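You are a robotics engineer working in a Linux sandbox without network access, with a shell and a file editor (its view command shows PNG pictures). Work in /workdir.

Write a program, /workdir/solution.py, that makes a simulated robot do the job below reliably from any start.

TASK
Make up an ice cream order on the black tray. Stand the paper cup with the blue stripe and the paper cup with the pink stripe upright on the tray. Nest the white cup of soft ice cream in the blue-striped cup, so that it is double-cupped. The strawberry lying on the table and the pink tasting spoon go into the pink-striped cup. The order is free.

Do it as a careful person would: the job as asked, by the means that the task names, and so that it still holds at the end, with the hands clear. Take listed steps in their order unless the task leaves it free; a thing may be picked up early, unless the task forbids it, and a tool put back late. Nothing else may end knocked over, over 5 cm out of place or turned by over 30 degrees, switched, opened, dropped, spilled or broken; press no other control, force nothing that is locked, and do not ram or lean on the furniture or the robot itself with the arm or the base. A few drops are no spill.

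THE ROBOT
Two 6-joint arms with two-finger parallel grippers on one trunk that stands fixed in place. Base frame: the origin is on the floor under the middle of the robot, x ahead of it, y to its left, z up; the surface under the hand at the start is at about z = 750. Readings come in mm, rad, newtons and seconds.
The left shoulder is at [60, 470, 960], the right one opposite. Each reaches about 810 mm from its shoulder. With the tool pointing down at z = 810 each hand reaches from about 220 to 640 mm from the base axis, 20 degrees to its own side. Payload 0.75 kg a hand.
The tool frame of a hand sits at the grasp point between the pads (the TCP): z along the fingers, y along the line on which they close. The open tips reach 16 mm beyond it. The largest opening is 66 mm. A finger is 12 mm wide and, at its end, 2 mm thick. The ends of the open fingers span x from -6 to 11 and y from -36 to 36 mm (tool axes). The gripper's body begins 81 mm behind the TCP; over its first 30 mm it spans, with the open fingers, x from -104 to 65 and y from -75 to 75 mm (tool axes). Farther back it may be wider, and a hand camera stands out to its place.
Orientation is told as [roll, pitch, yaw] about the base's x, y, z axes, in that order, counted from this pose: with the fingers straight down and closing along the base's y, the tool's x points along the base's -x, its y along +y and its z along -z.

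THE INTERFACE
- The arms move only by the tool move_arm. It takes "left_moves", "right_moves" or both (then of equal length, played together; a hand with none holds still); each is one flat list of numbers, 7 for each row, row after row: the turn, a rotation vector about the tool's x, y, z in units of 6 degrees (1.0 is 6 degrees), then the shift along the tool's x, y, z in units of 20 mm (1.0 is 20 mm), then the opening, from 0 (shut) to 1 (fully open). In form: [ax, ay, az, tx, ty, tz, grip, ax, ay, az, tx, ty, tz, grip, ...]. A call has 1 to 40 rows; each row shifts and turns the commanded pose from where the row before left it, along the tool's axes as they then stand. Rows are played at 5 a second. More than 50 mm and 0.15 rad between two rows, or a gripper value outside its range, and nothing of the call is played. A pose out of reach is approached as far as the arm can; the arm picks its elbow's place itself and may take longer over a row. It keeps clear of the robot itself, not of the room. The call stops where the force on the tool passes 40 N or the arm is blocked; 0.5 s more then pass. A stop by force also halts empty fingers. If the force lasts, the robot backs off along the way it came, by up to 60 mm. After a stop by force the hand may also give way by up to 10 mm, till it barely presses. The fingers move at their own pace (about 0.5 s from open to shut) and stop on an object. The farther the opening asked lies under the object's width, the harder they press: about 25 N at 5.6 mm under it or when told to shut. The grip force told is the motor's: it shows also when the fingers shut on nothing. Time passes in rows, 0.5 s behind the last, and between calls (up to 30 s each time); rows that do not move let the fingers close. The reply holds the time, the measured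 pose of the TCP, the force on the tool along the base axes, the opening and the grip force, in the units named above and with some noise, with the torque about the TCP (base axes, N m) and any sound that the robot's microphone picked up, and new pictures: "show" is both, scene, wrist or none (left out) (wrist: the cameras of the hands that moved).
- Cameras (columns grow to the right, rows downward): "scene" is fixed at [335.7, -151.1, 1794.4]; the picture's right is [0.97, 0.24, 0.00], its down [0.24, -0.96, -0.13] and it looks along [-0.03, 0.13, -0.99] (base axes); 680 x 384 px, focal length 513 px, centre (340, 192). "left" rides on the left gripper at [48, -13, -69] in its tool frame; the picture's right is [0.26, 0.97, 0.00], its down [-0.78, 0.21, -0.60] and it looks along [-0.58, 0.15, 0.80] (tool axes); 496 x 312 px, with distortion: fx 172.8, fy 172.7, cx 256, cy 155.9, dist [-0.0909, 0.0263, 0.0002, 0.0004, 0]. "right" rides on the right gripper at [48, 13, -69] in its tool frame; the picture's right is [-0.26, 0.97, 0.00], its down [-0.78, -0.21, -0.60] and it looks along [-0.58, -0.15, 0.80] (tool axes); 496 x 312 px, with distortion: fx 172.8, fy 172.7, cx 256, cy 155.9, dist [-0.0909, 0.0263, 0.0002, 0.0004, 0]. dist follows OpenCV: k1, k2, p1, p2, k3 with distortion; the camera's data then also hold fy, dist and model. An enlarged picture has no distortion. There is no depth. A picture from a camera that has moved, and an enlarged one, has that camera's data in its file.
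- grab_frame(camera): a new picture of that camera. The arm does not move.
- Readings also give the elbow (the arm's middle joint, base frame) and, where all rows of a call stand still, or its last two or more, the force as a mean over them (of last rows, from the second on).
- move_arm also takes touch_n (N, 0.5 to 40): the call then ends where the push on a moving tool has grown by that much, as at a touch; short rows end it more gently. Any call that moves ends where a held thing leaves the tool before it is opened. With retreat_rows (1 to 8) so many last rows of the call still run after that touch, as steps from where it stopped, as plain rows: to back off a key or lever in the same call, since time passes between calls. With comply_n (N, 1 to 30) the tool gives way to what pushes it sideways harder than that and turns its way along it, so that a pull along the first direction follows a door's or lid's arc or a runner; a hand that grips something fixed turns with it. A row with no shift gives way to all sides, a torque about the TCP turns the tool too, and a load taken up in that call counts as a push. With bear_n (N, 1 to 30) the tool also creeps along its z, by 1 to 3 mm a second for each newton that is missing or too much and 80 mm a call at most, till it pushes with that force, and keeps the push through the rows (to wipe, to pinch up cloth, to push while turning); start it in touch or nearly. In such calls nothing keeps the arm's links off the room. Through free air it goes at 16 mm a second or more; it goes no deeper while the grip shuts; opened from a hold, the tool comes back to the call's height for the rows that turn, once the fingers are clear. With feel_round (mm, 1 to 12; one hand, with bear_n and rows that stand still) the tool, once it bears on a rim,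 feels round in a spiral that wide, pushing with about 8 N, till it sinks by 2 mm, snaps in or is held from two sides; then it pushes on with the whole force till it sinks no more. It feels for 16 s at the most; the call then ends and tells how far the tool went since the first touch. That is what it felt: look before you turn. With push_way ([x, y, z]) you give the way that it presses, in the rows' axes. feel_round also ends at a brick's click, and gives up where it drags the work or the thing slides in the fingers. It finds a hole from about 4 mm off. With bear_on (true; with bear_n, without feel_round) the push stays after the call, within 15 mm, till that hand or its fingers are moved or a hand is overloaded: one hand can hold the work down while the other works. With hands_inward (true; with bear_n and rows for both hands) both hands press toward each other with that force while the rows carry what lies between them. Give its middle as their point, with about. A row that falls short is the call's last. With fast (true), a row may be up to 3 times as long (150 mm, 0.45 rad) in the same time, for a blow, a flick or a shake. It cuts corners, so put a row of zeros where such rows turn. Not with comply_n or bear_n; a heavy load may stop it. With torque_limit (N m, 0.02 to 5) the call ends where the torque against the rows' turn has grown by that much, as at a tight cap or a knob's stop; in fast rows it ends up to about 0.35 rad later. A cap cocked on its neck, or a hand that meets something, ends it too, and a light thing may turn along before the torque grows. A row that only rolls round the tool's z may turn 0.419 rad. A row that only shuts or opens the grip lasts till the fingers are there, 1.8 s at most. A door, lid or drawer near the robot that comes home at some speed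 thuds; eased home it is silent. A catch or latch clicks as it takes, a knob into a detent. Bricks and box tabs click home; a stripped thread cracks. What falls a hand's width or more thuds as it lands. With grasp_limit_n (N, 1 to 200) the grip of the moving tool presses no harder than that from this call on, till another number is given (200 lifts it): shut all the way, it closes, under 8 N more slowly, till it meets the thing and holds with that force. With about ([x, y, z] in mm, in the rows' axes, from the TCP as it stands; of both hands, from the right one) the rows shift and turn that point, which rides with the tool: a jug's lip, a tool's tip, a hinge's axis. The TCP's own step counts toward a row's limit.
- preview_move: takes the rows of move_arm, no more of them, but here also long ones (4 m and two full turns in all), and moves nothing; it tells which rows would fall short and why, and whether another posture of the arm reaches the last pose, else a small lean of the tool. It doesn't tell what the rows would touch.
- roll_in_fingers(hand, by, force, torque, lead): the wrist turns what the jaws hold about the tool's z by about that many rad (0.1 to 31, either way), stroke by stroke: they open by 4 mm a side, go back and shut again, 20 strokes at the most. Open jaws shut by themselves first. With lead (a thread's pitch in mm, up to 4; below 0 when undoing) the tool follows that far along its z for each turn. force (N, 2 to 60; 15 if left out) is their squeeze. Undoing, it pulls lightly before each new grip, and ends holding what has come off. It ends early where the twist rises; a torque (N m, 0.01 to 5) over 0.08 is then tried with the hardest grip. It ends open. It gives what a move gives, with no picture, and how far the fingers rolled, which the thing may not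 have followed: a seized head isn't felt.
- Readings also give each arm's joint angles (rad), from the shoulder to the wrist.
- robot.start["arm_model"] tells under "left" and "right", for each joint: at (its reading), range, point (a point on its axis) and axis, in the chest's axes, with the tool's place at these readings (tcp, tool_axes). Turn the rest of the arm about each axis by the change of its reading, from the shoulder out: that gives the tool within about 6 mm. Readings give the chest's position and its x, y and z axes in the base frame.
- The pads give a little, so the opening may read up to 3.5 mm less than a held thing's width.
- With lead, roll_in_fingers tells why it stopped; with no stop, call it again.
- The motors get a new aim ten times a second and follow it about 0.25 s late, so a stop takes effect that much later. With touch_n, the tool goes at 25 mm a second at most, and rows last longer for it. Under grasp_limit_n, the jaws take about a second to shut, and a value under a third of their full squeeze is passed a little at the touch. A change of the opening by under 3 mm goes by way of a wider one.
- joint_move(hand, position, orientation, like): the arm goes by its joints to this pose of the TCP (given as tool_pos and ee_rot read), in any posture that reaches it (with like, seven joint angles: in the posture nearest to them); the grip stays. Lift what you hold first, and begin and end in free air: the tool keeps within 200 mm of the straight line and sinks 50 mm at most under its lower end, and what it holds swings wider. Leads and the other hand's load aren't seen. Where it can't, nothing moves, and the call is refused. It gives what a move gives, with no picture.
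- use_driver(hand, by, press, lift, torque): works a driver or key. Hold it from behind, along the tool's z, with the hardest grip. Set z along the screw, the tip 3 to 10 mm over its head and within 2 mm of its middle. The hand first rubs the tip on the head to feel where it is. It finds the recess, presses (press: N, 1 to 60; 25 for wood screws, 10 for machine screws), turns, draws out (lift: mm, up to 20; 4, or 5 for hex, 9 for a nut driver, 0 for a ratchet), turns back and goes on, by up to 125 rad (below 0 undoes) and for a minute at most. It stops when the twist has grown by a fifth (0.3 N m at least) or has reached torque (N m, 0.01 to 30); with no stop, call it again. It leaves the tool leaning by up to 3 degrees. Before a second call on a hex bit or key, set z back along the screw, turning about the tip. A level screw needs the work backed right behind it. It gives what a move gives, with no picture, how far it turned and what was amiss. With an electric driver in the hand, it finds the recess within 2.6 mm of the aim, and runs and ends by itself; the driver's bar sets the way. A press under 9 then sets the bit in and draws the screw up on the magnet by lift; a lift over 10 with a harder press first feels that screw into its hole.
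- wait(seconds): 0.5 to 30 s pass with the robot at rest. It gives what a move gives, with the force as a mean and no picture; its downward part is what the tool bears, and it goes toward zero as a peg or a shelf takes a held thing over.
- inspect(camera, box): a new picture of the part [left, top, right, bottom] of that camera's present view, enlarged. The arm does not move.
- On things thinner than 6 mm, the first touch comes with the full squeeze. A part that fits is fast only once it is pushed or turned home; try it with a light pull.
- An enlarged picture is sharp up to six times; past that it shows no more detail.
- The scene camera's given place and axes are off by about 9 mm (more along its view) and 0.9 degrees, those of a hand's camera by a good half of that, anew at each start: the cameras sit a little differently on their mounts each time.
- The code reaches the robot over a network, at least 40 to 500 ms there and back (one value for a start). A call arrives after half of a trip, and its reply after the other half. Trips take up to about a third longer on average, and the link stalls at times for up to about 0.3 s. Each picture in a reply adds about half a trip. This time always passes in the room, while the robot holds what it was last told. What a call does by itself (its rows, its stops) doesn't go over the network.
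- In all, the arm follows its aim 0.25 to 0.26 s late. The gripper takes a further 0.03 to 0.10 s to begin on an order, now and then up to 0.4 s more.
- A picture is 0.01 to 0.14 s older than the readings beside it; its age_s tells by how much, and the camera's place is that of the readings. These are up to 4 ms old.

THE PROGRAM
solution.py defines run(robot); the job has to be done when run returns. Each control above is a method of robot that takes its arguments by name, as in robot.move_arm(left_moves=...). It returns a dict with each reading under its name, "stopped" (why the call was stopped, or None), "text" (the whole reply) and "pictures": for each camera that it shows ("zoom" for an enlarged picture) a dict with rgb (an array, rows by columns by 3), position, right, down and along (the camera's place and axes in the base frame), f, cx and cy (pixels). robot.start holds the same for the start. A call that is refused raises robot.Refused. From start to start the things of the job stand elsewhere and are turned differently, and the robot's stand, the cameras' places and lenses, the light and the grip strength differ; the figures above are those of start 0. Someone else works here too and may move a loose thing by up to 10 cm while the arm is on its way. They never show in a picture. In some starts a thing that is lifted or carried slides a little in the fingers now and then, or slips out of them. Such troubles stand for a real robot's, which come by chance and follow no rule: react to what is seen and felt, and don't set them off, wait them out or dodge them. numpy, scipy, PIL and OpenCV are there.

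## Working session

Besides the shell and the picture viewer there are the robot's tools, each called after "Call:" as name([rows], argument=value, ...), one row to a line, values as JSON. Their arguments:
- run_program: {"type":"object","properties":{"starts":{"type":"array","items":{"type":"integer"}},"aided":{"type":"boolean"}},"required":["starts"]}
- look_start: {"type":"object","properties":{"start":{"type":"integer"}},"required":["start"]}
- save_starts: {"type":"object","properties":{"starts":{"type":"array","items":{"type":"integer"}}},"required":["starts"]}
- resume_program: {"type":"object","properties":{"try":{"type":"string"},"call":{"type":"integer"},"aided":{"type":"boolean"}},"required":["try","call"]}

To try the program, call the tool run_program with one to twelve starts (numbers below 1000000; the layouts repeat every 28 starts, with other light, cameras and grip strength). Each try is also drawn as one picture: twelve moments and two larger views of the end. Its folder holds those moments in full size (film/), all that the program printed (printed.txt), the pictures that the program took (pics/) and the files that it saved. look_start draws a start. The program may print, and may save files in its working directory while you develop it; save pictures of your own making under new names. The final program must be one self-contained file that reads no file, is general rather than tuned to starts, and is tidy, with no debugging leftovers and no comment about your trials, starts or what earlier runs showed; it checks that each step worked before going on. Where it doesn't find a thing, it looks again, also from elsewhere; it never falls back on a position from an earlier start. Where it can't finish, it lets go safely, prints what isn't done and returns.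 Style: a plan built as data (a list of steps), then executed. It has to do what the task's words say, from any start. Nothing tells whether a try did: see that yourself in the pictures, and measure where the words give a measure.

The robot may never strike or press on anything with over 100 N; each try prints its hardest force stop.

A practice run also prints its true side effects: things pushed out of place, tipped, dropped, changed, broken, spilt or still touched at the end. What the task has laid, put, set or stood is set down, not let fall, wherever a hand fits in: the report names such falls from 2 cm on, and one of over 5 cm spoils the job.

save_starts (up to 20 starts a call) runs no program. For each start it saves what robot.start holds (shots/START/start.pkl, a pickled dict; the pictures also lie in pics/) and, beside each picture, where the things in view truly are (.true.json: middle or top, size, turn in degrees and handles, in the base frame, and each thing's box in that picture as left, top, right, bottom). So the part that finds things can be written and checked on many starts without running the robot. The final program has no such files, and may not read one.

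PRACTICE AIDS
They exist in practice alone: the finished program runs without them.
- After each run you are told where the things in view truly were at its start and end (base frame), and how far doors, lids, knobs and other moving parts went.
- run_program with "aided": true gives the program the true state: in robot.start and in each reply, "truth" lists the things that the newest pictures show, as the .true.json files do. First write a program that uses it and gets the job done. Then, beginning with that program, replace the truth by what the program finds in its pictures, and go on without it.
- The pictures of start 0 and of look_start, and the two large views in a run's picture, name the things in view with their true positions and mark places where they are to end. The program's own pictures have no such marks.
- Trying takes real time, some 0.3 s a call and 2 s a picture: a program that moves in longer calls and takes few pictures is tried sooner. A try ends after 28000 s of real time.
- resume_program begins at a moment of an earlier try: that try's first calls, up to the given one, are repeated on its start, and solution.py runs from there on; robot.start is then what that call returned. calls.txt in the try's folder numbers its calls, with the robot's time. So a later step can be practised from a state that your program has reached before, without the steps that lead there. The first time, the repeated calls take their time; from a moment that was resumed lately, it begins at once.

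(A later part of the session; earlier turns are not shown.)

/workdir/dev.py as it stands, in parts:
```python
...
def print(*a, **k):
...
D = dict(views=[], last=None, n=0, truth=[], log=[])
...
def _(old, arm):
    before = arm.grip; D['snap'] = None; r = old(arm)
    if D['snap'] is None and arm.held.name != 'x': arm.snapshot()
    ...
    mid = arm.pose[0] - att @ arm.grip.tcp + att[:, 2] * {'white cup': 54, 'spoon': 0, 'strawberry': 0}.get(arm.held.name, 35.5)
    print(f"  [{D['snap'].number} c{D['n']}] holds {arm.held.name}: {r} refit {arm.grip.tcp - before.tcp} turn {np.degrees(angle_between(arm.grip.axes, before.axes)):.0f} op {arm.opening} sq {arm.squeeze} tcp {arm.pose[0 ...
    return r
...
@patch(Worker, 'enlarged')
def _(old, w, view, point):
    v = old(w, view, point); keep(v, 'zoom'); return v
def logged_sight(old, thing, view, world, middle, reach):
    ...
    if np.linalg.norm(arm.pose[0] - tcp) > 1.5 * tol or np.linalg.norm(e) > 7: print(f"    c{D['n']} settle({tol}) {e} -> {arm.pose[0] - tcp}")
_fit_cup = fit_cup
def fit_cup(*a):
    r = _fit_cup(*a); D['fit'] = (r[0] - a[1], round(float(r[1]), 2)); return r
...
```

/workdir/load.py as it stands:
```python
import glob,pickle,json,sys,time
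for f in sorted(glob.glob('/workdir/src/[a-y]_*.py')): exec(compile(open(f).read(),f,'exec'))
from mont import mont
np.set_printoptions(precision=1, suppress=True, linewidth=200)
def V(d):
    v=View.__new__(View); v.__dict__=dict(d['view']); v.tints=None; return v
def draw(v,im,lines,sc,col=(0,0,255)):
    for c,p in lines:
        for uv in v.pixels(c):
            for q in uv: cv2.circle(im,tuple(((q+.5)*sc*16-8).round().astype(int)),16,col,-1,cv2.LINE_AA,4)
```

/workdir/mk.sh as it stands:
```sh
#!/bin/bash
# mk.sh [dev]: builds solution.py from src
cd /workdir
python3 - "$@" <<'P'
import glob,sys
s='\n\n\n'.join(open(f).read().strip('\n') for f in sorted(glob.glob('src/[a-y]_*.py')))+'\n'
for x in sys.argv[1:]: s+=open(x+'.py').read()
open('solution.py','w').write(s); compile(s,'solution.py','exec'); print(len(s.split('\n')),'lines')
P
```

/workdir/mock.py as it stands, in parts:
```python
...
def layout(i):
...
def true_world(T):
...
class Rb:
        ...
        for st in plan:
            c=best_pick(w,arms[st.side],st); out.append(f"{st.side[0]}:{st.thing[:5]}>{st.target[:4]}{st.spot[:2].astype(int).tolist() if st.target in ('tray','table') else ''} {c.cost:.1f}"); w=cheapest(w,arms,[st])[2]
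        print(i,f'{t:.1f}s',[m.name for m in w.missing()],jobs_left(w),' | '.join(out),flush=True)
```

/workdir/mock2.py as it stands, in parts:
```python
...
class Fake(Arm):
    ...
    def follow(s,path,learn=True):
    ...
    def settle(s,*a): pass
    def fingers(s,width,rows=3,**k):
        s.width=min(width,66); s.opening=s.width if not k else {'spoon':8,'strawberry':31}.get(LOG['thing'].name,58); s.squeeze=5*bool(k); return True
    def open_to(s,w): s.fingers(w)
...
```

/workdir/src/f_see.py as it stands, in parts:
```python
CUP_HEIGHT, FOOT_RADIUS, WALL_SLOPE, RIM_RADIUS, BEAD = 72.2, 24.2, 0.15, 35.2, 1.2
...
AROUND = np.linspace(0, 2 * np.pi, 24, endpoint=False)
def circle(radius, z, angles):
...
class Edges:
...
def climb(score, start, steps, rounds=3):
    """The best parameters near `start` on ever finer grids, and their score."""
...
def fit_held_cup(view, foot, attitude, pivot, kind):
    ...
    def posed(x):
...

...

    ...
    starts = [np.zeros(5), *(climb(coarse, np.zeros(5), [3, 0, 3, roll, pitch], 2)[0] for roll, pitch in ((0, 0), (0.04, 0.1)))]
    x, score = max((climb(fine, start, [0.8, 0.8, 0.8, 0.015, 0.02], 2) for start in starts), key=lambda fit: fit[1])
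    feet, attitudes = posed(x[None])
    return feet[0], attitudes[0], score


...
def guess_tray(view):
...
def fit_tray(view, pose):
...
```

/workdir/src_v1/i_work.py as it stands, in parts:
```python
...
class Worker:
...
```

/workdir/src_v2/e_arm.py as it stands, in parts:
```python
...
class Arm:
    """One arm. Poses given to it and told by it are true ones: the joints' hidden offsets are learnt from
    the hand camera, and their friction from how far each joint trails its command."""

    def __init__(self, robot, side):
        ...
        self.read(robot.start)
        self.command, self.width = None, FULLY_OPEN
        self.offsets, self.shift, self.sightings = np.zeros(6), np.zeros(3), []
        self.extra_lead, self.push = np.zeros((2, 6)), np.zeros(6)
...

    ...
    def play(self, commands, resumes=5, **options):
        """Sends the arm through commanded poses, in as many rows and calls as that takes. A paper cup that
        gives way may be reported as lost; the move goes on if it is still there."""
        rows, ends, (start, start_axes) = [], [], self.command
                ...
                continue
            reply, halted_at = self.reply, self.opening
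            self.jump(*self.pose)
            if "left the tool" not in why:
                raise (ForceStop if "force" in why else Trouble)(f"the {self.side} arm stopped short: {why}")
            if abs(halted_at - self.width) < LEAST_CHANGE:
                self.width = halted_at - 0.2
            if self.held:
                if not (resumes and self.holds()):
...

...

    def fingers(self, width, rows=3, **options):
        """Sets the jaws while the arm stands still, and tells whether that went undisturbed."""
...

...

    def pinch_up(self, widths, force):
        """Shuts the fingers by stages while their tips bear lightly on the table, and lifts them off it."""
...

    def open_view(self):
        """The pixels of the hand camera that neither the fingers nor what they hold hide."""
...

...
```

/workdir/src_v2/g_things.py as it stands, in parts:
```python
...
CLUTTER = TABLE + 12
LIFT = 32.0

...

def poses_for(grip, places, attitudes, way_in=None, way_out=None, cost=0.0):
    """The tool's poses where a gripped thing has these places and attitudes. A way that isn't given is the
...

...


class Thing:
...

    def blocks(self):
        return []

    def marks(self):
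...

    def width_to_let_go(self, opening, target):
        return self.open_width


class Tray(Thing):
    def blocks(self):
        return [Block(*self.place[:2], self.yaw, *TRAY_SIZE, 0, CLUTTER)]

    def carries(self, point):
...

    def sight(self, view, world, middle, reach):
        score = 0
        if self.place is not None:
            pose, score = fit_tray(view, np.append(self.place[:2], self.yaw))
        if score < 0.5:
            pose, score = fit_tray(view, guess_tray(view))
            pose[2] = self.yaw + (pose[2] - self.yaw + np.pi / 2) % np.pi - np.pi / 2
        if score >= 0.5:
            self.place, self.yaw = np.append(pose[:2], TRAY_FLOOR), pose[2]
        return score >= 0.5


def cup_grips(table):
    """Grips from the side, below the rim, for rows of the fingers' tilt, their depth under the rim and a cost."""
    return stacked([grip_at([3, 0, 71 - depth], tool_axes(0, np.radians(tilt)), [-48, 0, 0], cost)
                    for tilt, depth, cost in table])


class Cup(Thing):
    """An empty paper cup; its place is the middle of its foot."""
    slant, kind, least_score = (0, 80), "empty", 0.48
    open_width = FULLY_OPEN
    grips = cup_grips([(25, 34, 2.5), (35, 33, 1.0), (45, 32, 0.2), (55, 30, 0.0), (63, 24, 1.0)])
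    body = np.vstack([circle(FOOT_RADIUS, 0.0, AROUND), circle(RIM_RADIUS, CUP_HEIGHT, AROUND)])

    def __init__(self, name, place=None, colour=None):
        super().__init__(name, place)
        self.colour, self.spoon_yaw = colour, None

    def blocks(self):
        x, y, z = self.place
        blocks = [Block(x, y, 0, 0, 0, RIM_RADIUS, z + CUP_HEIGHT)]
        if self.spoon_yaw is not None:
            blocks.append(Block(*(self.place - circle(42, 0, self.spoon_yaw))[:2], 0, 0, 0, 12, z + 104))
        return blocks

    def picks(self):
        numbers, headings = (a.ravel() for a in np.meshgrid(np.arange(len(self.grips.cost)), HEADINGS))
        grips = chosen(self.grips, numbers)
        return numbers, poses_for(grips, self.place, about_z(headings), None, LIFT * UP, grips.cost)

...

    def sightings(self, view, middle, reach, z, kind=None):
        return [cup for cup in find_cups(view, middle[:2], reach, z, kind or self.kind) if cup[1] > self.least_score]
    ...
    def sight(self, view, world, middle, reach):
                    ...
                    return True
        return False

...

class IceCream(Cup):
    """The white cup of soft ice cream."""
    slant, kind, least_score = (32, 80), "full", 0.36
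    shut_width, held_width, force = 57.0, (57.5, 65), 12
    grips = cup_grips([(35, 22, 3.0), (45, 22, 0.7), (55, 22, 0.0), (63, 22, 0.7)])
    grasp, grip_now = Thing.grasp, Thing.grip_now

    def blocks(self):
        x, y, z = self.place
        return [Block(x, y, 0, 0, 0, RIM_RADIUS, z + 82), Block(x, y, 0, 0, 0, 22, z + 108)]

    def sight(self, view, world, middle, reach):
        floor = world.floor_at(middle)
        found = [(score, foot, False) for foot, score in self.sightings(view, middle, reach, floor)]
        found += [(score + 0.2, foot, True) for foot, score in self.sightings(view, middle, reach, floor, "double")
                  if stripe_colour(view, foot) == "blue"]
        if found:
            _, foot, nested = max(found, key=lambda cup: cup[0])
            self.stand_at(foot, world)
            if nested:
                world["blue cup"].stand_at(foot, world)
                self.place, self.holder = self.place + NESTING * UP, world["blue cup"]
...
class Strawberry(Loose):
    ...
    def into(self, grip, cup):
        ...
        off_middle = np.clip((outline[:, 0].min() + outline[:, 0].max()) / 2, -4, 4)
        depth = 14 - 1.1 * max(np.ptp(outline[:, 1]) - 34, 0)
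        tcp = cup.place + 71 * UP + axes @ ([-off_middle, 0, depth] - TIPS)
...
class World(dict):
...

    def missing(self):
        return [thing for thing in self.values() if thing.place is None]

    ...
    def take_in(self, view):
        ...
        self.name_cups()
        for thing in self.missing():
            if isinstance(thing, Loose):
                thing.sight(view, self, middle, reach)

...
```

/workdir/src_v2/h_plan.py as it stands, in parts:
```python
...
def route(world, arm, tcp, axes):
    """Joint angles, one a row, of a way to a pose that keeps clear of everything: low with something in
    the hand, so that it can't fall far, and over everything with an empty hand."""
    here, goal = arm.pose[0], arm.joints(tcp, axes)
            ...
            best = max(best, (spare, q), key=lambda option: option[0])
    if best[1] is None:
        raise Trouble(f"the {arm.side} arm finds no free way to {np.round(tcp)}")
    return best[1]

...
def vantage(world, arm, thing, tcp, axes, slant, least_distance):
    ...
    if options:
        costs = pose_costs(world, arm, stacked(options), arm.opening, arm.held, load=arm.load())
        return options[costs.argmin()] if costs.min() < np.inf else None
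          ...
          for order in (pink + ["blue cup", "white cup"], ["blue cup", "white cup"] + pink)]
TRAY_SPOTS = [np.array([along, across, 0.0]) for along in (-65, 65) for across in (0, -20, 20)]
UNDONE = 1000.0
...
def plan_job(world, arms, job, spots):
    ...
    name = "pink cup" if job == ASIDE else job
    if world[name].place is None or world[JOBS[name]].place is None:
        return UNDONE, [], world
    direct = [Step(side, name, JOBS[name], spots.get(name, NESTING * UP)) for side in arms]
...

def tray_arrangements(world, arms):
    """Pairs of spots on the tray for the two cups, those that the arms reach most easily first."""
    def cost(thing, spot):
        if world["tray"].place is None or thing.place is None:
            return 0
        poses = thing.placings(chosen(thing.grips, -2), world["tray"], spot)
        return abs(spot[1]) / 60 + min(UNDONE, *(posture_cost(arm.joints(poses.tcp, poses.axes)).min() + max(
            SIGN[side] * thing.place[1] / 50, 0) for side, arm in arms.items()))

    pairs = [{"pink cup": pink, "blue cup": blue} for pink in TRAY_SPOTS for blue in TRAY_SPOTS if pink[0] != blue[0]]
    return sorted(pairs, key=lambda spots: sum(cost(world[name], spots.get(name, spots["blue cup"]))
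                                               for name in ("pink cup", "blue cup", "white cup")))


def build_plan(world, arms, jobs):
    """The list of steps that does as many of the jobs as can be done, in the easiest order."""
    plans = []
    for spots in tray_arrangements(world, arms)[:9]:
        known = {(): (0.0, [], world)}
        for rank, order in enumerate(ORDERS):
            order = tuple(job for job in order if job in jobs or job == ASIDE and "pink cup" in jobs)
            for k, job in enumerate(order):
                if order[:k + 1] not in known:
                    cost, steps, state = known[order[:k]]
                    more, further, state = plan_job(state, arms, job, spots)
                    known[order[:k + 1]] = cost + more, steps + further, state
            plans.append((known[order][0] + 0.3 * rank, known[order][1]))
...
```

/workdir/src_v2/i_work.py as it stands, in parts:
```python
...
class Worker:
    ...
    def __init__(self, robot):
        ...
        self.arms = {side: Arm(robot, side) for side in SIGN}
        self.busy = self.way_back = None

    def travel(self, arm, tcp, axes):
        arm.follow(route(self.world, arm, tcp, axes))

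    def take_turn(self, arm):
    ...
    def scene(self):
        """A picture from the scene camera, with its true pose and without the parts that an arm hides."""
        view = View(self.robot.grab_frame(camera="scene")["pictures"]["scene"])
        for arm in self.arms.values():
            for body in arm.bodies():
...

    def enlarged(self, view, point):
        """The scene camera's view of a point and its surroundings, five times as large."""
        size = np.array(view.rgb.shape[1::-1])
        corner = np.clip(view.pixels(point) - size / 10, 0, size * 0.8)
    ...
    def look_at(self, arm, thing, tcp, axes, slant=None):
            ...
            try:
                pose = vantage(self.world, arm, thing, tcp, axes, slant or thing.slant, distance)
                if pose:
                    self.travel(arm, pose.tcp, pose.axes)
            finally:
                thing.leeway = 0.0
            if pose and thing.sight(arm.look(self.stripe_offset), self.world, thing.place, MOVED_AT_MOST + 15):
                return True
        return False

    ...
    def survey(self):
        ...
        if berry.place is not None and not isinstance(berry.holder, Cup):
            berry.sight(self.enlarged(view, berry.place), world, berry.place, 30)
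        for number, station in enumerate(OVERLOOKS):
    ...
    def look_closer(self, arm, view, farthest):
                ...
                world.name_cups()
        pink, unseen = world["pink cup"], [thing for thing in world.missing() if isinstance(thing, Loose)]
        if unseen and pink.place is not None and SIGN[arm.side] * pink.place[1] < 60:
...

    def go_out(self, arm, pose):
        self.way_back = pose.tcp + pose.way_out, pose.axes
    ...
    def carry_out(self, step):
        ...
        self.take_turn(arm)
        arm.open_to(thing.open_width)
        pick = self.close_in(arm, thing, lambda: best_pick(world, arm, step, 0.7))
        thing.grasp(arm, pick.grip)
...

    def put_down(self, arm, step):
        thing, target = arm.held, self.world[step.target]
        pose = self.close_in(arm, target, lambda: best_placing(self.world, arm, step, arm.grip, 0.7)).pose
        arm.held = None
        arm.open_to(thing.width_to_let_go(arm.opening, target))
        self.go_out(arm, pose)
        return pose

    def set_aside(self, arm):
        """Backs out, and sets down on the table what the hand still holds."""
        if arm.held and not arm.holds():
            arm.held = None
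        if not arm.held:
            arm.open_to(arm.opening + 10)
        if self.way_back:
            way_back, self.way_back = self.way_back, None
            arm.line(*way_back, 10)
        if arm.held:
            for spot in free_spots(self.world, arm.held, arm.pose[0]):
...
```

```bash
cd /workdir && python3 - <<'E'
def sub(p, a, b, new):
    s=open(p).read(); i=s.index(a); j=s.index(b,i) if b else len(s); open(p,'w').write(s[:i]+new+s[j:])
def rep(p, old, new):
    s=open(p).read(); assert s.count(old)==1,(p,old,s.count(old)); open(p,'w').write(s.replace(old,new))
f='src/f_see.py'
sub(f,'    x, score = max((climb(fine, start','    feet, attitudes = posed(x[None])','''    x, _ = max((climb(fine, start, [0.8, 0, 0.8, 0, 0.02], 2) for start in starts), key=lambda fit: fit[1])
    for steps in ([0.6, 0.6, 0, 0.015, 0], [0, 0.4, 0.5, 0.01, 0], [0.5, 0, 0.5, 0, 0.012]):
        x, score = climb(fine, x, steps, 2)
''')
e='src/e_arm.py'
rep(e,"        self.command, self.width = None, FULLY_OPEN\n","        self.command, self.width, self.free_width = None, FULLY_OPEN, FULLY_OPEN\n")
rep(e,'''    the hand camera, and their friction from how far each joint trails its command."""''','''    the hand camera, and their friction from how far each joint trails its command. `width` is the opening
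    that the jaws are told, and `free_width` the one that lets go of what they are at."""''')
rep(e,'''            reply, halted_at = self.reply, self.opening
''','''            reply = self.reply
''')
rep(e,'''            if abs(halted_at - self.width) < LEAST_CHANGE:
                self.width = halted_at - 0.2
''','')
rep(e,'''        """Sends the arm through commanded poses, in as many rows and calls as that takes. A paper cup that
        gives way may be reported as lost; the move goes on if it is still there."""''','''        """Sends the arm through commanded poses, in as many rows and calls as that takes. Where a thing is
        reported as lost but has only slid in the fingers, the move goes on."""''')
sub(e,'    def fingers(self','    def pinch_up','''    def fingers(self, width, rows, **options):
        """Sets the jaws while the arm stands still."""
        self.play([self.at_rest()])
        self.width = width
        self.play([self.command] * rows, **options)

    def open_to(self, width):
        """The jaws ignore an order too near their present opening, so they may have to shut a little first.
        Where they are wedged inside a cup, they ease off again."""
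        for _ in range(4):
            if abs(self.opening - width) < 1 and abs(self.width - width) < 1 and self.squeeze < 1.5:
                return
            if width + LEAST_CHANGE > FULLY_OPEN and abs(self.opening - width) < LEAST_CHANGE + 0.6:
                self.fingers(self.opening - 4, 3, grasp_limit_n=200)
            self.fingers(width, 5)
        if self.opening < width - 1:
            self.fingers(max(self.opening - LEAST_CHANGE - 0.5, 0), 3)
        if self.squeeze > 1.5:
            raise Trouble(f"the {self.side} hand doesn't open")

''')
sub(e,'    def open_view(self)',None,'''    def open_view(self, with_load=False):
        """The pixels of the hand camera that show the room, and with it what the fingers hold if so asked."""
        hidden = np.zeros_like(self.camera.usable)
        for body in [*finger_points(self.opening), *[self.load()] * (not with_load)]:
            hidden |= self.camera.silhouette((body - self.mount[0]) @ self.mount[1])
        return 1 - cv2.dilate(hidden, np.ones((7, 7), np.uint8))

    def view_of(self, picture, with_load=False):
        view, (tcp, axes) = View(picture), self.pose
        view.usable, view.place, view.axes = self.open_view(with_load), tcp + axes @ self.mount[0], axes @ self.mount[1]
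        return view

    def snapshot(self):
        """A picture of what the hand holds."""
        return self.view_of(self.robot.grab_frame(camera=self.side)["pictures"][self.side], with_load=True)

    def look(self, stripe_offset):
        """A picture from the hand camera with its true pose; it also improves the joints' offsets."""
        picture = self.play([self.at_rest()], show="wrist")["pictures"][self.side]
        if self.opening > FULLY_OPEN - 1 and len(self.sightings) < 2:
            self.open_fingers = np.maximum(self.open_fingers, picture["rgb"].mean(2))
            self.mount = fit_mount(View(picture), self.open_fingers, *self.nominal_mount, FULLY_OPEN)
        view = self.view_of(picture)
        doubt = (0.02, 3) if len(self.sightings) > 1 else (0.05, 7)
        seen = level_by_stripes(view, view.place[:2], 400, *doubt)
        if seen is not None and stripe_offset is not None:
            self.sightings.append((self.read_q, view.place + [stripe_slip(stripe_offset - seen), 0, 0], view.axes))
            self.calibrate()
        return self.view_of(picture)

    def calibrate(self):
        """Fits the joints' offsets to the hand camera's poses; the stripes tell all of a pose but its y."""
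        q, places, cameras = (np.array(column) for column in zip(*self.sightings))
        axes = cameras @ self.mount[1].T
        tcps = places - axes @ self.mount[0]

        def misfit(x):
            tcp, model = forward(self.side, q + x[:6])
            off = np.column_stack([(tcp - tcps)[:, ::2] + x[6:], Rotation.from_matrix(
                model @ np.swapaxes(axes, 1, 2)).as_rotvec() / 0.004])
            return np.concatenate([1.5 * off.ravel(), x / [0.008, 0.01, 0.01, 0.05, 0.05, 0.05, 5, 2]])

        x = least_squares(misfit, np.append(self.offsets, self.shift[::2]), loss="soft_l1", f_scale=1.5, x_scale="jac").x
        self.offsets, self.shift[::2] = x[:6], x[6:]
''')
g='src/g_things.py'
rep(g,"LIFT = 32.0","LIFT = 35.0")
rep(g,'''def poses_for(''','''def tips_of(grip):
    return grip.tcp + grip.axes @ TIPS


def poses_for(''')
rep(g,'''    def width_to_let_go(self, opening, target):
        return self.open_width

''','''    def width_to_let_go(self, opening, target):
        return self.open_width

    def loosening(self, grip):
        """How the opened fingers have to shift before they can back out."""
        return np.zeros(3)

''')
sub(g,'''    def sight(self, view, world, middle, reach):
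        score = 0''','    def sightings(self','''    def sight(self, view, world, middle, reach):
        pose, score = fit_tray(view, guess_tray(view))
        if self.place is not None:
            nearby = fit_tray(view, np.append(self.place[:2], self.yaw))
            pose, score = nearby if nearby[1] > score - 0.08 else (pose, score)
        if score >= 0.5:
            self.place = np.append(pose[:2], TRAY_FLOOR)
            self.yaw += (pose[2] - self.yaw + np.pi / 2) % np.pi - np.pi / 2
        return score >= 0.5


def wall_grips():
    """Pinches of a cup's wall, with one finger inside and one outside, upright or leaning along the wall."""
    grips = []
    for degrees, depth, cost in ((0, 20, 0.0), (14, 19, 0.3), (27, 17, 1.2), (39, 14, 3.5)):
        for tilt in sorted({np.radians(degrees), -np.radians(degrees)}):
            height = CUP_HEIGHT - depth
            tips = np.array([0.65 * depth * np.tan(tilt), -FOOT_RADIUS - WALL_SLOPE * height, height])
            grips += [grip_at(tips, turn([WALL_SLOPE, 0, 0]) @ tool_axes(0, tilt, spin), 42 * UP, cost) for spin in (0, np.pi)]
    return stacked(grips)


class Cup(Thing):
    """An empty paper cup; its place is the middle of its foot."""
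    slant, kind, least_score = (0, 80), "empty", 0.48
    open_width, shut_width, held_width, force = 24.0, 0.0, (1.0, 14), 12
    grips = wall_grips()
    body = np.vstack([circle(FOOT_RADIUS, 0.0, AROUND), circle(RIM_RADIUS, CUP_HEIGHT, AROUND)])

    def __init__(self, name, place=None, colour=None):
        super().__init__(name, place)
        self.colour, self.spoon_yaw = colour, None

    def blocks(self):
        x, y, z = self.place
        blocks = [Block(x, y, 0, 0, 0, RIM_RADIUS, z + CUP_HEIGHT)]
        if self.spoon_yaw is not None:
            blocks.append(Block(*(self.place - circle(42, 0, self.spoon_yaw))[:2], 0, 0, 0, 12, z + 104))
        return blocks

    def picks(self):
        """The fingers keep away from a spoon's handle."""
        numbers, headings = (a.ravel() for a in np.meshgrid(np.arange(len(self.grips.cost)), HEADINGS))
        grips = chosen(self.grips, numbers)
        poses = poses_for(grips, self.place, about_z(headings), None, LIFT * UP, grips.cost)
        if self.spoon_yaw is not None:
            fingers = poses.tcp - 15 * poses.axes[..., 2] - self.place
            toward_handle = -np.cos(np.arctan2(fingers[:, 1], fingers[:, 0]) - self.spoon_yaw)
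            poses = poses._replace(cost=poses.cost + 20 * np.maximum(toward_handle + 0.2, 0) ** 2)
        return numbers, poses

    def seen_in(self, arm):
        """How the hand camera shows the cup to sit in the fingers; None if it doesn't show it there."""
        view, (tcp, axes), grip = arm.snapshot(), arm.pose, arm.grip
        attitude = axes @ grip.axes.T
        foot = tcp - attitude @ grip.tcp
        new_foot, new_attitude, score = fit_held_cup(view, foot, attitude, tips_of(grip), self.kind)
        if score < 0.27:
            return None
        shift = (new_foot - foot) @ attitude
        if np.hypot(*shift[:2]) < 5 and abs(shift[2]) < 2.5 and angle_between(attitude, new_attitude) < 0.1:
            return grip
        return grip._replace(axes=new_attitude.T @ axes, tcp=(tcp - new_foot) @ new_attitude)

    def grip_now(self, arm):
        return super().grip_now(arm) and (self.seen_in(arm) or arm.grip)

''')
sub(g,'class IceCream(Cup)','    def blocks(self):\n        x, y, z = self.place\n        return [Block(x, y, 0, 0, 0, RIM_RADIUS, z + 82)','''class IceCream(Cup):
    """The white cup of soft ice cream. It is gripped from the side, just high enough for it to be nested."""
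    slant, kind, least_score = (32, 80), "full", 0.36
    open_width, shut_width, held_width = FULLY_OPEN, 57.0, (57, 67)
    grip_height = 49.0
    grips = stacked([grip_at([3, 0, 49], tool_axes(0, np.radians(tilt)), [-48, 0, 0], cost)
                     for tilt, cost in ((35, 3.0), (45, 0.7), (55, 0.0), (63, 0.7))])

    def grip_now(self, arm):
        """The cone may hang in fingers that don't squeeze it."""
        return self.seen_in(arm) or Thing.grip_now(self, arm)

    def placings(self, grip, target, spot):
        """Where it has slid up in the fingers, these stop over the lower cup's rim."""
        too_low = max(self.grip_height - tips_of(grip)[2], 0) * isinstance(target, Cup)
        return super().placings(grip, target, spot + too_low * UP)

    def loosening(self, grip):
        return min(self.grip_height - tips_of(grip)[2], 0) * UP

''')
rep(g,'''    grip_height = 49.0
    grips = stacked([grip_at([3, 0, 49],''','''    grips = stacked([grip_at([3, 0, SIDE_GRIP_HEIGHT],''')
s=open(g).read().replace('self.grip_height','SIDE_GRIP_HEIGHT').replace("LIFT = 35.0","LIFT, SIDE_GRIP_HEIGHT = 35.0, 49.0"); open(g,'w').write(s)
rep(g,"depth = 14 - 1.1 *","depth = 9.5 - 1.1 *")
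h='src/h_plan.py'
rep(h,"for along in (-65, 65) for across in (0, -20, 20)]","for along in (-72, -36, 0, 36, 72) for across in (0, -26, 26)]")
rep(h,'''    if world[name].place is None or world[JOBS[name]].place is None:
''','''    if world[name].place is None or world[JOBS[name]].place is None or world["white cup"].holder is world[name]:
''')
sub(h,'def tray_arrangements','def build_plan','''def tray_arrangements(world, arms):
    """Pairs of spots on the tray for the two cups, those that are far apart and easy to reach first."""
    tray = world["tray"]

    def reach_cost(thing, spot):
        costs = [UNDONE]
        for grip in (chosen(thing.grips, k) for k in range(len(thing.grips.cost))):
            poses = thing.placings(grip, tray, spot)
            costs += [grip.cost + posture_cost(arm.joints(poses.tcp, poses.axes)).min() + max(SIGN[side] * thing.place[1] / 50, 0)
                      for side, arm in arms.items()]
        return min(costs)

    def options(cup, *contents):
        if tray.place is None or cup.place is None:
            return [(0, TRAY_SPOTS[0])]
        spots = [(cup.place - tray.place) @ about_z(tray.yaw) * [1, 1, 0]] if cup.holder is tray else TRAY_SPOTS
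        return [(abs(spot[1]) / 60 + sum(reach_cost(thing, spot) for thing in (cup, *contents) if thing.place is not None), spot)
                for spot in spots]

    blues = options(world["blue cup"], world["white cup"])
    pairs = [(one + other + (max(130 - np.linalg.norm(pink - blue), 0) / 20) ** 2, {"pink cup": pink, "blue cup": blue})
             for one, pink in options(world["pink cup"]) for other, blue in blues]
    return [spots for _, spots in sorted(pairs, key=lambda pair: pair[0])]


''')
w='src/i_work.py'
rep(w,"self.busy = self.way_back = None","self.busy = self.way_back = self.overview = None")
rep(w,'''        view = View(self.robot.grab_frame(camera="scene")["pictures"]["scene"])
''','''        self.overview = view = View(self.robot.grab_frame(camera="scene")["pictures"]["scene"])
''')
rep(w,'''    def enlarged(self, view, point):
        """The scene camera's view of a point and its surroundings, five times as large."""
''','''    def enlarged(self, point):
        """The scene camera's view of a point and its surroundings, five times as large."""
        view = self.overview
''')
rep(w,"self.enlarged(view, berry.place)","self.enlarged(berry.place)")
sub(w,'''        pink, unseen = world["pink cup"]''','    def go_out','''        pink = world["pink cup"]
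        if pink.place is not None and world.missing(Loose):
            view = self.enlarged(pink.place + 50 * UP)
            for thing in world.missing(Loose):
                thing.sight(view, world, pink.place, 300)
        if pink.place is not None and world.missing(Loose) and SIGN[arm.side] * pink.place[1] < 60:
            if self.look_at(arm, pink, *arm.pose, slant=(0, 24)):
                view = arm.look(self.stripe_offset)
                for thing in world.missing(Loose):
                    thing.sight(view, world, pink.place, 300)

    def in_place(self, arm, thing):
        """Takes a last look at a thing, from where the hand is about to go in."""
        if isinstance(thing, Tray):
            place = thing.place
            seen = thing.sight(self.scene(), self.world, place, 0)
            if np.linalg.norm(thing.place - place) > 3 * MOVED:
                raise Trouble("the tray is no longer where it was")
            return seen and np.linalg.norm(thing.place - place) < MOVED
        return thing is self.world["table"] or thing.shows_in_place(arm.look(self.stripe_offset))

    def close_in(self, arm, thing, choose):
        """Goes in to the pose at a thing that `choose` finds best. It looks on the way, chooses anew if its load
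        has slid, and goes back to look again if the last look doesn't show the thing in its place."""
        def choice():
            result = choose()
            if result.cost == np.inf:
                raise Trouble(f"the {arm.side} hand can't get at the {thing.name}")
            return result, result.pose

        for attempt in range(4):
            before, holder, unmoved = thing.place, thing.holder, False
            if isinstance(thing, (Cup, Loose)):
                _, pose = choice()
                if not (self.look_at(arm, thing, pose.tcp + pose.way_in, pose.axes) and thing.holder is holder):
                    raise Trouble(f"the {thing.name} is no longer where it was")
                unmoved = attempt and np.linalg.norm(thing.place - before) < MOVED
            for _ in range(3):
                (best, pose), grip = choice(), arm.grip
                self.travel(arm, pose.tcp + pose.way_in, pose.axes)
                arm.settle(pose.tcp + pose.way_in, pose.axes, 3, 2)
                self.check_hold(arm)
                if arm.grip is grip:
                    break
            if self.in_place(arm, thing) or unmoved:
                self.way_back = pose.tcp + pose.way_in, pose.axes
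                arm.line(pose.tcp, pose.axes, 9)
                arm.settle(pose.tcp, pose.axes, 1.5, 3)
                return best
        raise Trouble(f"the {thing.name} can't be seen in its place")

''')
rep(w,'''        arm.open_to(thing.open_width)
''','''        arm.free_width = thing.open_width
        arm.open_to(thing.open_width)
''')
sub(w,'    def put_down','        if self.way_back:','''    def put_down(self, arm, step):
        thing, target = arm.held, self.world[step.target]
        arm.free_width = thing.width_to_let_go(arm.opening, target)
        pose = self.close_in(arm, target, lambda: best_placing(self.world, arm, step, arm.grip, 0.7)).pose
        arm.held = None
        arm.open_to(arm.free_width)
        loose = pose._replace(tcp=pose.tcp + thing.loosening(arm.grip))
        arm.settle(loose.tcp, loose.axes, 3, 3)
        self.go_out(arm, loose)
        return pose

    def set_aside(self, arm):
        """Backs out, and sets down on the table what the hand still holds."""
        if arm.held and not arm.holds():
            arm.held = None
        if not arm.held:
            arm.open_to(arm.free_width)
''')
rep(g,'''    def missing(self):
        return [thing for thing in self.values() if thing.place is None]''','''    def missing(self, kind=Thing):
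        return [thing for thing in self.values() if thing.place is None and isinstance(thing, kind)]''')
rep(g,'''        for thing in self.missing():
            if isinstance(thing, Loose):
                thing.sight(view, self, middle, reach)''','''        for thing in self.missing(Loose):
            thing.sight(view, self, middle, reach)''')
rep('dev.py',"def _(old, w, view, point):\n    v = old(w, view, point)","def _(old, w, point):\n    v = old(w, point)")
rep('dev.py',"""    before = arm.grip; D['snap'] = None; r = old(arm)""","""    before = arm.grip; D['snap'] = D['held'] = None; r = old(arm)""")
rep('dev.py',"""{r} refit {arm.grip.tcp - before.tcp}""","""{r} {D['held']} refit {arm.grip.tcp - before.tcp}""")
rep('dev.py',"_fit_cup = fit_cup\n","""_fhc = fit_held_cup
def fit_held_cup(view, foot, att, *a):
    f, at, s = r = _fhc(view, foot, att, *a); D['held'] = f"s{s:.2f} d{(f - foot) @ att} r{np.degrees(Rotation.from_matrix(att.T @ at).as_rotvec()[:2]).round()}"; return r
_fit_cup = fit_cup
""")
E
sed -i "s/s.width=min(width,66); s.opening=s.width if not k else {'spoon':8,'strawberry':31}.get(LOG\['thing'\].name,58)/s.width=min(width,66); s.opening=s.width if not k else {'spoon':8,'strawberry':31,'white cup':62}.get(LOG['thing'].name,3)/" mock2.py
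python3 - <<'E'
s=open('/workdir/mock.py').read()
s=s.replace('''{c.cost:.1f}"); w''','''{c.cost:.1f}"+(f" t{np.degrees(np.arccos(-c.grip.axes[2,2])):.0f}" if 'cup' in st.thing and c.grip else '')); w''')
open('/workdir/mock.py','w').write(s)
E
./mk.sh dev; (python3 mock.py $(seq 0 13) > w/m1.txt & python3 mock.py $(seq 14 27) > w/m2.txt; wait); cat w/m1.txt w/m2.txt | sed "s/\[\] \['spoon', 'strawberry', 'pink cup', 'blue cup', 'white cup'\]//"
```

```text
1824 lines
0 3.2s [] [] l:spoon>pink 1.5 | l:straw>pink 0.0 | r:pink >tray[-36, 26] 4.1 t40 | r:blue >tray[72, -26] 0.0 t9 | r:white>blue 0.2 t55
1 21.6s [] [] r:blue >tray[-36, 26] 5.1 t40 | r:white>blue 0.7 t55 | l:spoon>pink 1.6 | l:straw>pink 2.6 | l:pink >tray[72, -26] 4.6 t40
2 2.4s [] [] l:spoon>pink 1.8 | l:straw>pink 2.3 | l:pink >tray[-36, -26] 2.4 t28 | l:blue >tray[72, 0] 0.4 t16 | r:white>blue 0.2 t55
3 11.7s [] [] l:spoon>pink 1.3 | l:straw>pink 4.8 | l:pink >tray[72, 0] 0.9 t16 | r:blue >tray[-72, 0] 0.0 t9 | r:white>blue 0.7 t55
4 12.2s [] [] l:spoon>pink 2.8 | l:straw>pink 4.2 | l:pink >tray[72, 0] 0.9 t16 | r:blue >tray[-72, 0] 0.0 t9 | r:white>blue 0.4 t55
5 2.6s [] [] l:spoon>pink 0.1 | l:straw>pink 1.6 | l:pink >tray[-72, 26] 1.6 t28 | r:blue >tray[36, -26] 0.1 t9 | r:white>blue 0.2 t55
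6 1.7s [] [] l:spoon>pink 2.2 | l:straw>pink 1.7 | l:pink >tray[72, 0] 0.0 t9 | r:blue >tray[-72, 0] 1.5 t28 | r:white>blue 0.2 t55
7 18.8s [] [] l:spoon>pink 0.1 | l:straw>pink 6.2 | l:pink >tabl[360, 30] 0.0 t9 | r:pink >tray[36, -26] 6.7 t40 | r:blue >tray[-72, 0] 1.3 t28 | r:white>blue 0.2 t55
8 2.0s [] [] l:spoon>pink 1.4 | l:straw>pink 0.9 | l:pink >tray[72, 26] 3.4 t28 | r:blue >tray[-72, 0] 0.3 t16 | r:white>blue 0.2 t55
9 20.1s [] [] l:pink >tabl[420, 30] 0.0 t9 | l:spoon>pink 1.4 | l:straw>pink 3.5 | r:pink >tray[36, -26] 5.6 t40 | r:blue >tray[-72, -26] 1.6 t28 | r:white>blue 0.2 t55
10 29.2s [] [] l:spoon>pink 1.2 | l:straw>pink 0.4 | l:pink >tabl[330, 30] 0.0 t9 | r:pink >tray[36, -26] 1.4 t28 | r:blue >tray[-72, 26] 0.0 t9 | r:white>blue 0.2 t55
11 10.8s [] [] l:spoon>pink 2.6 | l:straw>pink 6.3 | l:pink >tray[-72, -26] 0.9 t16 | r:blue >tray[72, 0] 0.4 t16 | r:white>blue 0.2 t55
12 2.4s [] [] r:spoon>pink 1.4 | l:straw>pink 0.4 | l:pink >tray[-72, 26] 1.2 t28 | r:blue >tray[36, -26] 0.3 t16 | r:white>blue 0.2 t55
13 2.1s [] [] l:spoon>pink 0.3 | l:straw>pink 0.0 | l:pink >tray[72, 0] 2.5 t28 | r:blue >tray[-72, 0] 0.6 t16 | r:white>blue 0.2 t55
14 24.4s [] [] r:blue >tray[-72, -26] 0.4 t16 | r:white>blue 0.2 t55 | l:spoon>pink 0.1 | l:straw>pink 1.1 | l:pink >tray[36, 26] 5.7 t40
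15 16.5s [] [] l:spoon>pink 0.1 | l:straw>pink 5.8 | r:pink >tray[-36, 26] 6.4 t40 | r:blue >tray[72, 0] 0.3 t9 | r:white>blue 0.2 t55
16 2.2s [] [] l:spoon>pink 0.3 | l:straw>pink 2.3 | l:pink >tray[36, 26] 1.9 t28 | r:blue >tray[-72, -26] 0.0 t9 | r:white>blue 0.2 t55
17 14.8s [] [] l:spoon>pink 2.6 | l:straw>pink 0.2 | l:pink >tray[-72, 26] 3.2 t28 | r:blue >tray[36, -26] 5.6 t40 | r:white>blue 0.9 t55
18 25.5s [] [] l:pink >tabl[360, 60] 0.0 t9 | r:spoon>pink 1.3 | l:straw>pink 0.5 | r:pink >tray[-36, 26] 1.7 t28 | r:blue >tray[72, -26] 0.0 t9 | r:white>blue 0.3 t55
19 14.4s [] [] l:spoon>pink 1.9 | r:pink >tray[-72, 0] 4.4 t40 | r:straw>pink 5.7 | r:blue >tray[72, 0] 0.0 t9 | r:white>blue 0.2 t55
20 23.3s [] [] l:spoon>pink 3.0 | l:straw>pink 0.4 | r:pink >tray[36, -26] 6.2 t40 | r:blue >tray[-72, 26] 0.6 t16 | r:white>blue 0.2 t55
21 2.5s [] [] r:spoon>pink 3.7 | l:straw>pink 0.4 | l:pink >tray[72, 0] 0.0 t9 | r:blue >tray[-72, 0] 0.6 t16 | r:white>blue 0.2 t55
22 19.2s [] [] l:spoon>pink 1.5 | l:straw>pink 2.6 | l:pink >tray[36, 26] 5.3 t40 | l:blue >tray[-72, 0] 1.0 t16 | l:white>blue 0.3 t55
23 19.8s [] [] l:spoon>pink 2.0 | l:straw>pink 0.2 | l:pink >tray[72, -26] 4.9 t40 | l:blue >tray[-72, -26] 1.4 t28 | l:white>blue 0.5 t55
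24 16.2s [] [] l:spoon>pink 6.0 | l:straw>pink 0.0 | l:pink >tray[72, 0] 0.9 t16 | r:blue >tray[-72, 0] 0.0 t9 | r:white>blue 0.6 t55
25 1.6s [] [] l:spoon>pink 0.4 | l:straw>pink 1.6 | l:pink >tray[72, 26] 1.8 t28 | r:blue >tray[-72, 0] 1.0 t16 | r:white>blue 0.2 t55
26 14.4s [] [] l:spoon>pink 0.3 | l:straw>pink 1.6 | l:pink >tray[72, 26] 5.1 t40 | r:blue >tray[-72, 26] 1.4 t28 | r:white>blue 0.2 t55
27 2.1s [] [] l:spoon>pink 0.5 | l:straw>pink 0.6 | l:pink >tray[72, -26] 1.2 t28 | r:blue >tray[-36, 26] 3.0 t28 | r:white>blue 0.2 t55
```

```bash
cd /workdir && sed -i 's/    def fingers(s,width,rows=3,\*\*k):/    def fingers(s,width,rows=3,**k):/' mock2.py && python3 mock2.py 0 1 2>&1 | cut -c1-170; ./mk.sh dev
```

```text
0 l spoon 0.8s 122 63 [41, 152, 152, 78] 545 spo d130 s8 m23 a0 v1.00 | pin d205 s16 m47 a72 v1.00 | spo d165 s24 m66 a72 v1.00
0 l straw 1.9s 98 43 [35, 137, 137, 92] 493 str d130 s40 m21 a0 v1.00 | pin d205 s16 m65 a0 v0.98 | str d205 s8 m46 a0 v1.00
0 r pink  0.5s 134 43 [34, 36, 28] 535 pin d205 s48 m76 a0 v1.00 | pin d205 s48 m73 a0 v1.00
0 r blue  1.3s 60 23 [35, 36, 28] 507 blu d165 s8 m38 a0 v0.98 | blu d165 s8 m36 a0 v0.98
0 r white 1.2s 97 49 [35, 52, 106, 82] 517 whi d205 s40 m93 a28 v1.00 | blu d165 s64 m96 a29 v1.00 | whi d205 s40 m87 a28 v1.00
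1 r blue  1.6s 83 35 [35, 36, 28] 551 blu d205 s32 m83 a0 v1.00 | blu d205 s24 m83 a0 v1.00
   TROUBLE the right arm finds no free way to [500. -93. 881.]
1 r white 0.9s 39 4 [35] 530 whi d205 s40 m94 a28 v1.00 | blu d205 s64 m124 a69 v1.00
1 l spoon 1.0s 143 56 [41, 189, 118, 78] 487 spo d166 s48 m11 a0 v1.00 | pin d255 s16 m76 a0 v1.00 | spo d205 s8 m56 a0 v1.00
1 l straw 1.5s 93 48 [35, 147, 143, 91] 555 str d165 s24 m32 a0 v1.00 | pin d205 s8 m52 a0 v1.00 | str d165 s8 m29 a0 v0.98
1 l pink  1.1s 78 47 [35, 36, 28] 547 pin d205 s8 m64 a20 v0.98 | pin d205 s24 m81 a0 v1.00
1824 lines
```

```bash
cd /workdir && cat > t.py <<'E'
import sys; sys.argv=['x']
exec(open('mock2.py').read().split('for i in map')[0])
_r=route
def r2(world,arm,tcp,axes):
    try: return _r(world,arm,tcp,axes)
    except Trouble:
        print('from',arm.pose[0],arm.q,'to',tcp,arm.joints(tcp,axes)); print([ (t.name,t.place,t.leeway) for t in world.found()]); raise
load.route=r2
i=1
w=true_world(layout(i)); r=Rb(i); W=Worker(r); W.arms={s:Fake(r,s) for s in SIGN}; W.world=w; W.take_turn(None)
plan=build_plan(w,W.arms,jobs_left(w))
for st in plan[:2]:
    LOG=dict(rows=0,rows_held=0,h=[],v=[],looks=0,stretch=0,thing=w[st.thing])
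    try: W.carry_out(st)
    except Trouble as e: print(e)
a=W.arms['right']; c=best_placing(w,a,st,a.grip,0.7); print(c.pose.tcp,a.joints(c.pose.tcp,c.pose.axes))
E
python3 t.py
```

```text
from [ 349.4 -232.2  845.5] [ 1.   0.7  1.5 -0.6  1.7  2.6] to [500.4 -93.3 880.9] [ 0.5  0.6  1.6  1.3  0.7 -1.9]
[('table', array([  0.,   0., 750.]), 0.0), ('tray', array([594., -58., 754.]), 0.0), ('pink cup', array([416., 267., 750.]), 0.0), ('blue cup', array([631.3, -82.1, 755.5]), 0.0), ('white cup', array([ 351., -241.,  750.]), 0.0), ('spoon', array([411., 159., 753.]), 0.0), ('strawberry', array([684., 205., 765.]), 0.0)]
the right arm finds no free way to [500. -93. 881.]
[622.5 -83.6 843.5] [ 0.7  0.9  1.2 -1.2  0.5  1.5]
```

```bash
cd /workdir && cat > ed.py <<'E'
def sub(p, a, b, new):
    s=open(p).read(); i=s.index(a); j=s.index(b,i) if b else len(s); open(p,'w').write(s[:i]+new+s[j:])
def rep(p, old, new):
    s=open(p).read(); assert s.count(old)==1,(p,old,s.count(old)); open(p,'w').write(s.replace(old,new))
a,b,c,d,e,f,g,h,w=['/workdir/src/'+n+'.py' for n in 'a_cam b_level c_mount d_kin e_arm f_see g_things h_plan i_work'.split()]
E
python3 - <<'E'
from ed import *
rep(h,'''    if best[1] is None:
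        raise Trouble(f"the {arm.side} arm finds no free way to {np.round(tcp)}")
    return best[1]''','''    return best[1]''')
rep(h,'''    the hand, so that it can't fall far, and over everything with an empty hand."""''','''    the hand, so that it can't fall far, and over everything with an empty hand. None if there is no way."""''')
rep(h,"costs = pose_costs(world, arm, stacked(options), arm.opening","costs = pose_costs(world, arm, from_here(arm, stacked(options), 0.8), arm.opening")
rep(w,'''        arm.follow(route(self.world, arm, tcp, axes))
''','''        path = route(self.world, arm, tcp, axes)
        if path is None:
            raise Trouble(f"the {arm.side} arm finds no free way to {np.round(tcp)}")
        arm.follow(path)
''')
sub(w,'''            try:
                pose = vantage''','        return False','''            pose = vantage(self.world, arm, thing, tcp, axes, slant or thing.slant, distance)
            path = pose and route(self.world, arm, pose.tcp, pose.axes)
            thing.leeway = 0.0
            if path is not None:
                arm.follow(path)
                if thing.sight(arm.look(self.stripe_offset), self.world, thing.place, MOVED_AT_MOST + 15):
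                    return True
''')
E
(python3 mock2.py $(seq 0 13) > w/m1.txt 2>&1 & python3 mock2.py $(seq 14 27) > w/m2.txt 2>&1; wait); grep -h -A1 "TROUBLE\|Error" w/m1.txt w/m2.txt | cut -c1-200; grep -h "NONE" w/m?.txt | cut -c1-200;  grep -h "pink  \|blue  \|white" w/m?.txt | cut -d']' -f1 | awk '{printf "%s] | ", $0} NR%3==0{print ""}' | cut -c1-200
```

```text
0 r pink  0.8s 137 43 [32, 33, 26] | 0 r blue  1.2s 76 23 [32, 33, 26] | 0 r white 1.2s 81 42 [32, 69, 106, 82] | 
2 l pink  0.7s 67 27 [31, 33, 26] | 2 l blue  1.0s 73 25 [31, 33, 26] | 2 r white 1.0s 127 45 [32, 70, 106, 82] | 
4 l pink  0.8s 63 21 [31, 33, 26] | 4 r blue  1.3s 119 27 [32, 33, 26] | 4 r white 1.3s 82 41 [31, 71, 106, 82] | 
6 l pink  0.9s 86 29 [32, 33, 26] | 6 r blue  0.9s 107 25 [32, 33, 26] | 6 r white 1.1s 94 50 [32, 69, 106, 82] | 
8 l pink  0.8s 74 29 [32, 33, 26] | 8 r blue  0.9s 123 29 [32, 33, 26] | 8 r white 1.0s 99 46 [32, 69, 106, 82] | 
10 l pink  0.9s 73 31 [32, 33, 26] | 10 r blue  1.9s 142 47 [31, 68, 26] | 10 r white 1.1s 93 48 [32, 91, 106, 82] | 
12 l pink  0.9s 74 27 [32, 33, 26] | 12 r blue  1.7s 134 45 [32, 93, 26] | 12 r white 0.9s 94 45 [32, 91, 106, 82] | 
14 l pink  0.9s 73 29 [32, 33, 26] | 14 r blue  1.0s 115 23 [32, 33, 26] | 14 r white 1.1s 84 43 [32, 51, 106, 82] | 
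16 l pink  0.9s 72 29 [31, 33, 26] | 16 r blue  1.1s 117 25 [32, 33, 26] | 16 r white 1.2s 85 44 [31, 69, 106, 82] | 
18 r blue  1.3s 100 35 [32, 33, 26] | 18 r white 1.3s 104 55 [31, 52, 106, 82] | 18 l pink  0.9s 84 29 [32, 33, 26] | 
20 r pink  0.8s 120 31 [32, 33, 26] | 20 r blue  0.8s 89 31 [32, 33, 26] | 20 r white 1.2s 89 46 [32, 69, 106, 82] | 
22 l pink  0.8s 77 35 [31, 33, 26] | 22 l blue  1.0s 66 21 [31, 33, 26] | 22 l white 1.0s 87 44 [32, 70, 106, 82] | 
24 l pink  0.8s 75 31 [31, 33, 26] | 24 r blue  1.2s 118 27 [32, 33, 26] | 24 r white 1.1s 86 43 [32, 70, 106, 82] | 
26 l pink  1.0s 76 31 [32, 33, 26] | 26 r blue  1.2s 120 31 [32, 33, 26] | 26 r white 1.2s 98 51 [32, 52, 106, 82] | 
0 r pink  0.6s 134 43 [34, 36, 28] | 0 r blue  1.4s 60 23 [35, 36, 28] | 0 r white 1.0s 93 49 [35, 52, 106, 82] | 
1 r blue  1.3s 83 35 [35, 36, 28] | 1 r white 1.0s 100 51 [35, 120, 120, 82] | 1 l pink  1.1s 78 47 [35, 36, 28] | 
2 l pink  1.0s 64 27 [35, 36, 28] | 2 l blue  1.5s 60 23 [35, 36, 28] | 2 r white 1.0s 138 41 [35, 70, 106, 82] | 
3 l pink  1.3s 76 45 [34, 36, 28] | 3 r blue  1.7s 106 23 [35, 36, 28] | 3 r white 1.2s 107 43 [35, 71, 106, 82] | 
4 l pink  1.0s 56 21 [34, 36, 28] | 4 r blue  1.9s 108 25 [34, 36, 28] | 4 r white 1.3s 104 40 [35, 71, 106, 82] | 
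5 l pink  0.9s 80 47 [35, 36, 28] | 5 r blue  2.0s 112 29 [35, 36, 28] | 5 r white 1.5s 127 83 [35, 159, 159, 82] | 
6 l pink  1.0s 58 27 [34, 36, 28] | 6 r blue  1.5s 102 27 [34, 36, 28] | 6 r white 1.2s 101 55 [35, 91, 106, 82] | 
7 l pink  0.9s 58 25 [34, 34, 24] | 7 r pink  1.3s 138 37 [36, 36, 28] | 7 r blue  2.5s 104 57 [35, 51, 28] | 
7 r white 1.1s 88 44 [35, 70, 106, 82] | 8 l pink  1.2s 84 51 [35, 36, 28] | 8 r blue  1.8s 118 29 [34, 36, 28] | 
8 r white 1.3s 97 53 [35, 91, 106, 82] | 9 l pink  1.1s 70 25 [34, 34, 24] | 9 r pink  1.1s 139 31 [36, 36, 28] | 
9 r blue  1.7s 99 53 [34, 36, 28] | 9 r white 1.1s 97 51 [34, 52, 106, 82] | 10 l pink  1.0s 60 25 [34, 34, 24] | 
10 r pink  0.8s 109 31 [36, 36, 28] | 10 r blue  1.7s 70 33 [35, 36, 28] | 10 r white 1.4s 106 58 [35, 69, 106, 82] | 
11 l pink  0.7s 62 23 [34, 36, 28] | 11 r blue  1.4s 118 31 [34, 36, 28] | 11 r white 0.9s 96 54 [35, 91, 106, 82] | 
12 l pink  0.9s 76 45 [35, 36, 28] | 12 r blue  2.4s 111 31 [35, 36, 28] | 12 r white 1.4s 132 90 [34, 142, 127, 82] | 
13 l pink  1.2s 84 51 [35, 36, 28] | 13 r blue  2.1s 126 35 [35, 36, 28] | 13 r white 1.3s 100 58 [34, 159, 159, 82] | 
14 r blue  1.3s 75 23 [35, 36, 28] | 14 r white 1.0s 104 52 [34, 69, 106, 82] | 14 l pink  1.0s 70 29 [35, 36, 28] | 
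15 r pink  0.7s 111 29 [34, 36, 28] | 15 r blue  1.8s 76 37 [35, 36, 28] | 15 r white 1.1s 100 56 [35, 90, 106, 82] | 
16 l pink  1.3s 86 53 [35, 36, 28] | 16 r blue  1.6s 113 27 [34, 36, 28] | 16 r white 1.5s 107 59 [35, 69, 106, 82] | 
17 l pink  1.2s 84 47 [34, 36, 28] | 17 r blue  3.3s 135 53 [35, 126, 28] | 17 r white 1.2s 104 51 [34, 158, 158, 82] | 
18 l pink  1.3s 66 21 [35, 35, 24] | 18 r pink  1.3s 121 31 [36, 36, 28] | 18 r blue  1.8s 86 45 [34, 36, 28] | 
18 r white 1.3s 109 55 [35, 91, 106, 82] | 19 r pink  0.8s 116 25 [35, 36, 28] | 19 r blue  2.0s 68 27 [35, 36, 28] | 
19 r white 1.3s 111 53 [35, 52, 106, 82] | 20 r pink  0.8s 113 31 [34, 36, 28] | 20 r blue  1.4s 72 29 [35, 36, 28] | 
20 r white 1.3s 96 54 [35, 69, 106, 82] | 21 l pink  1.1s 66 35 [34, 36, 28] | 21 r blue  2.2s 108 37 [34, 36, 28] | 
21 r white 1.3s 95 53 [35, 53, 106, 82] | 22 l pink  0.9s 74 41 [35, 36, 28] | 22 l blue  1.1s 60 25 [34, 36, 28] | 
22 l white 0.8s 96 44 [35, 70, 106, 82] | 23 l pink  0.8s 66 35 [35, 36, 28] | 23 l blue  1.0s 74 31 [35, 36, 28] | 
23 l white 0.6s 119 53 [34, 79, 106, 82] | 24 l pink  0.9s 76 43 [35, 36, 28] | 24 r blue  1.6s 101 25 [34, 36, 28] | 
24 r white 0.8s 107 41 [35, 70, 106, 82] | 25 l pink  0.9s 86 51 [34, 36, 28] | 25 r blue  1.4s 119 33 [34, 36, 28] | 
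25 r white 0.8s 96 54 [35, 92, 107, 82] | 26 l pink  0.8s 64 31 [34, 36, 28] | 26 r blue  1.6s 117 27 [35, 36, 28] | 
26 r white 1.0s 111 55 [35, 92, 107, 82] | 27 l pink  1.2s 62 31 [35, 36, 28] | 27 r blue  1.7s 119 33 [34, 36, 28] | 
27 r white 1.2s 116 69 [35, 106, 106, 82] | 
```

```bash
cd /workdir && rm w/m0.txt; ./mk.sh dev
```

```text
1824 lines
```

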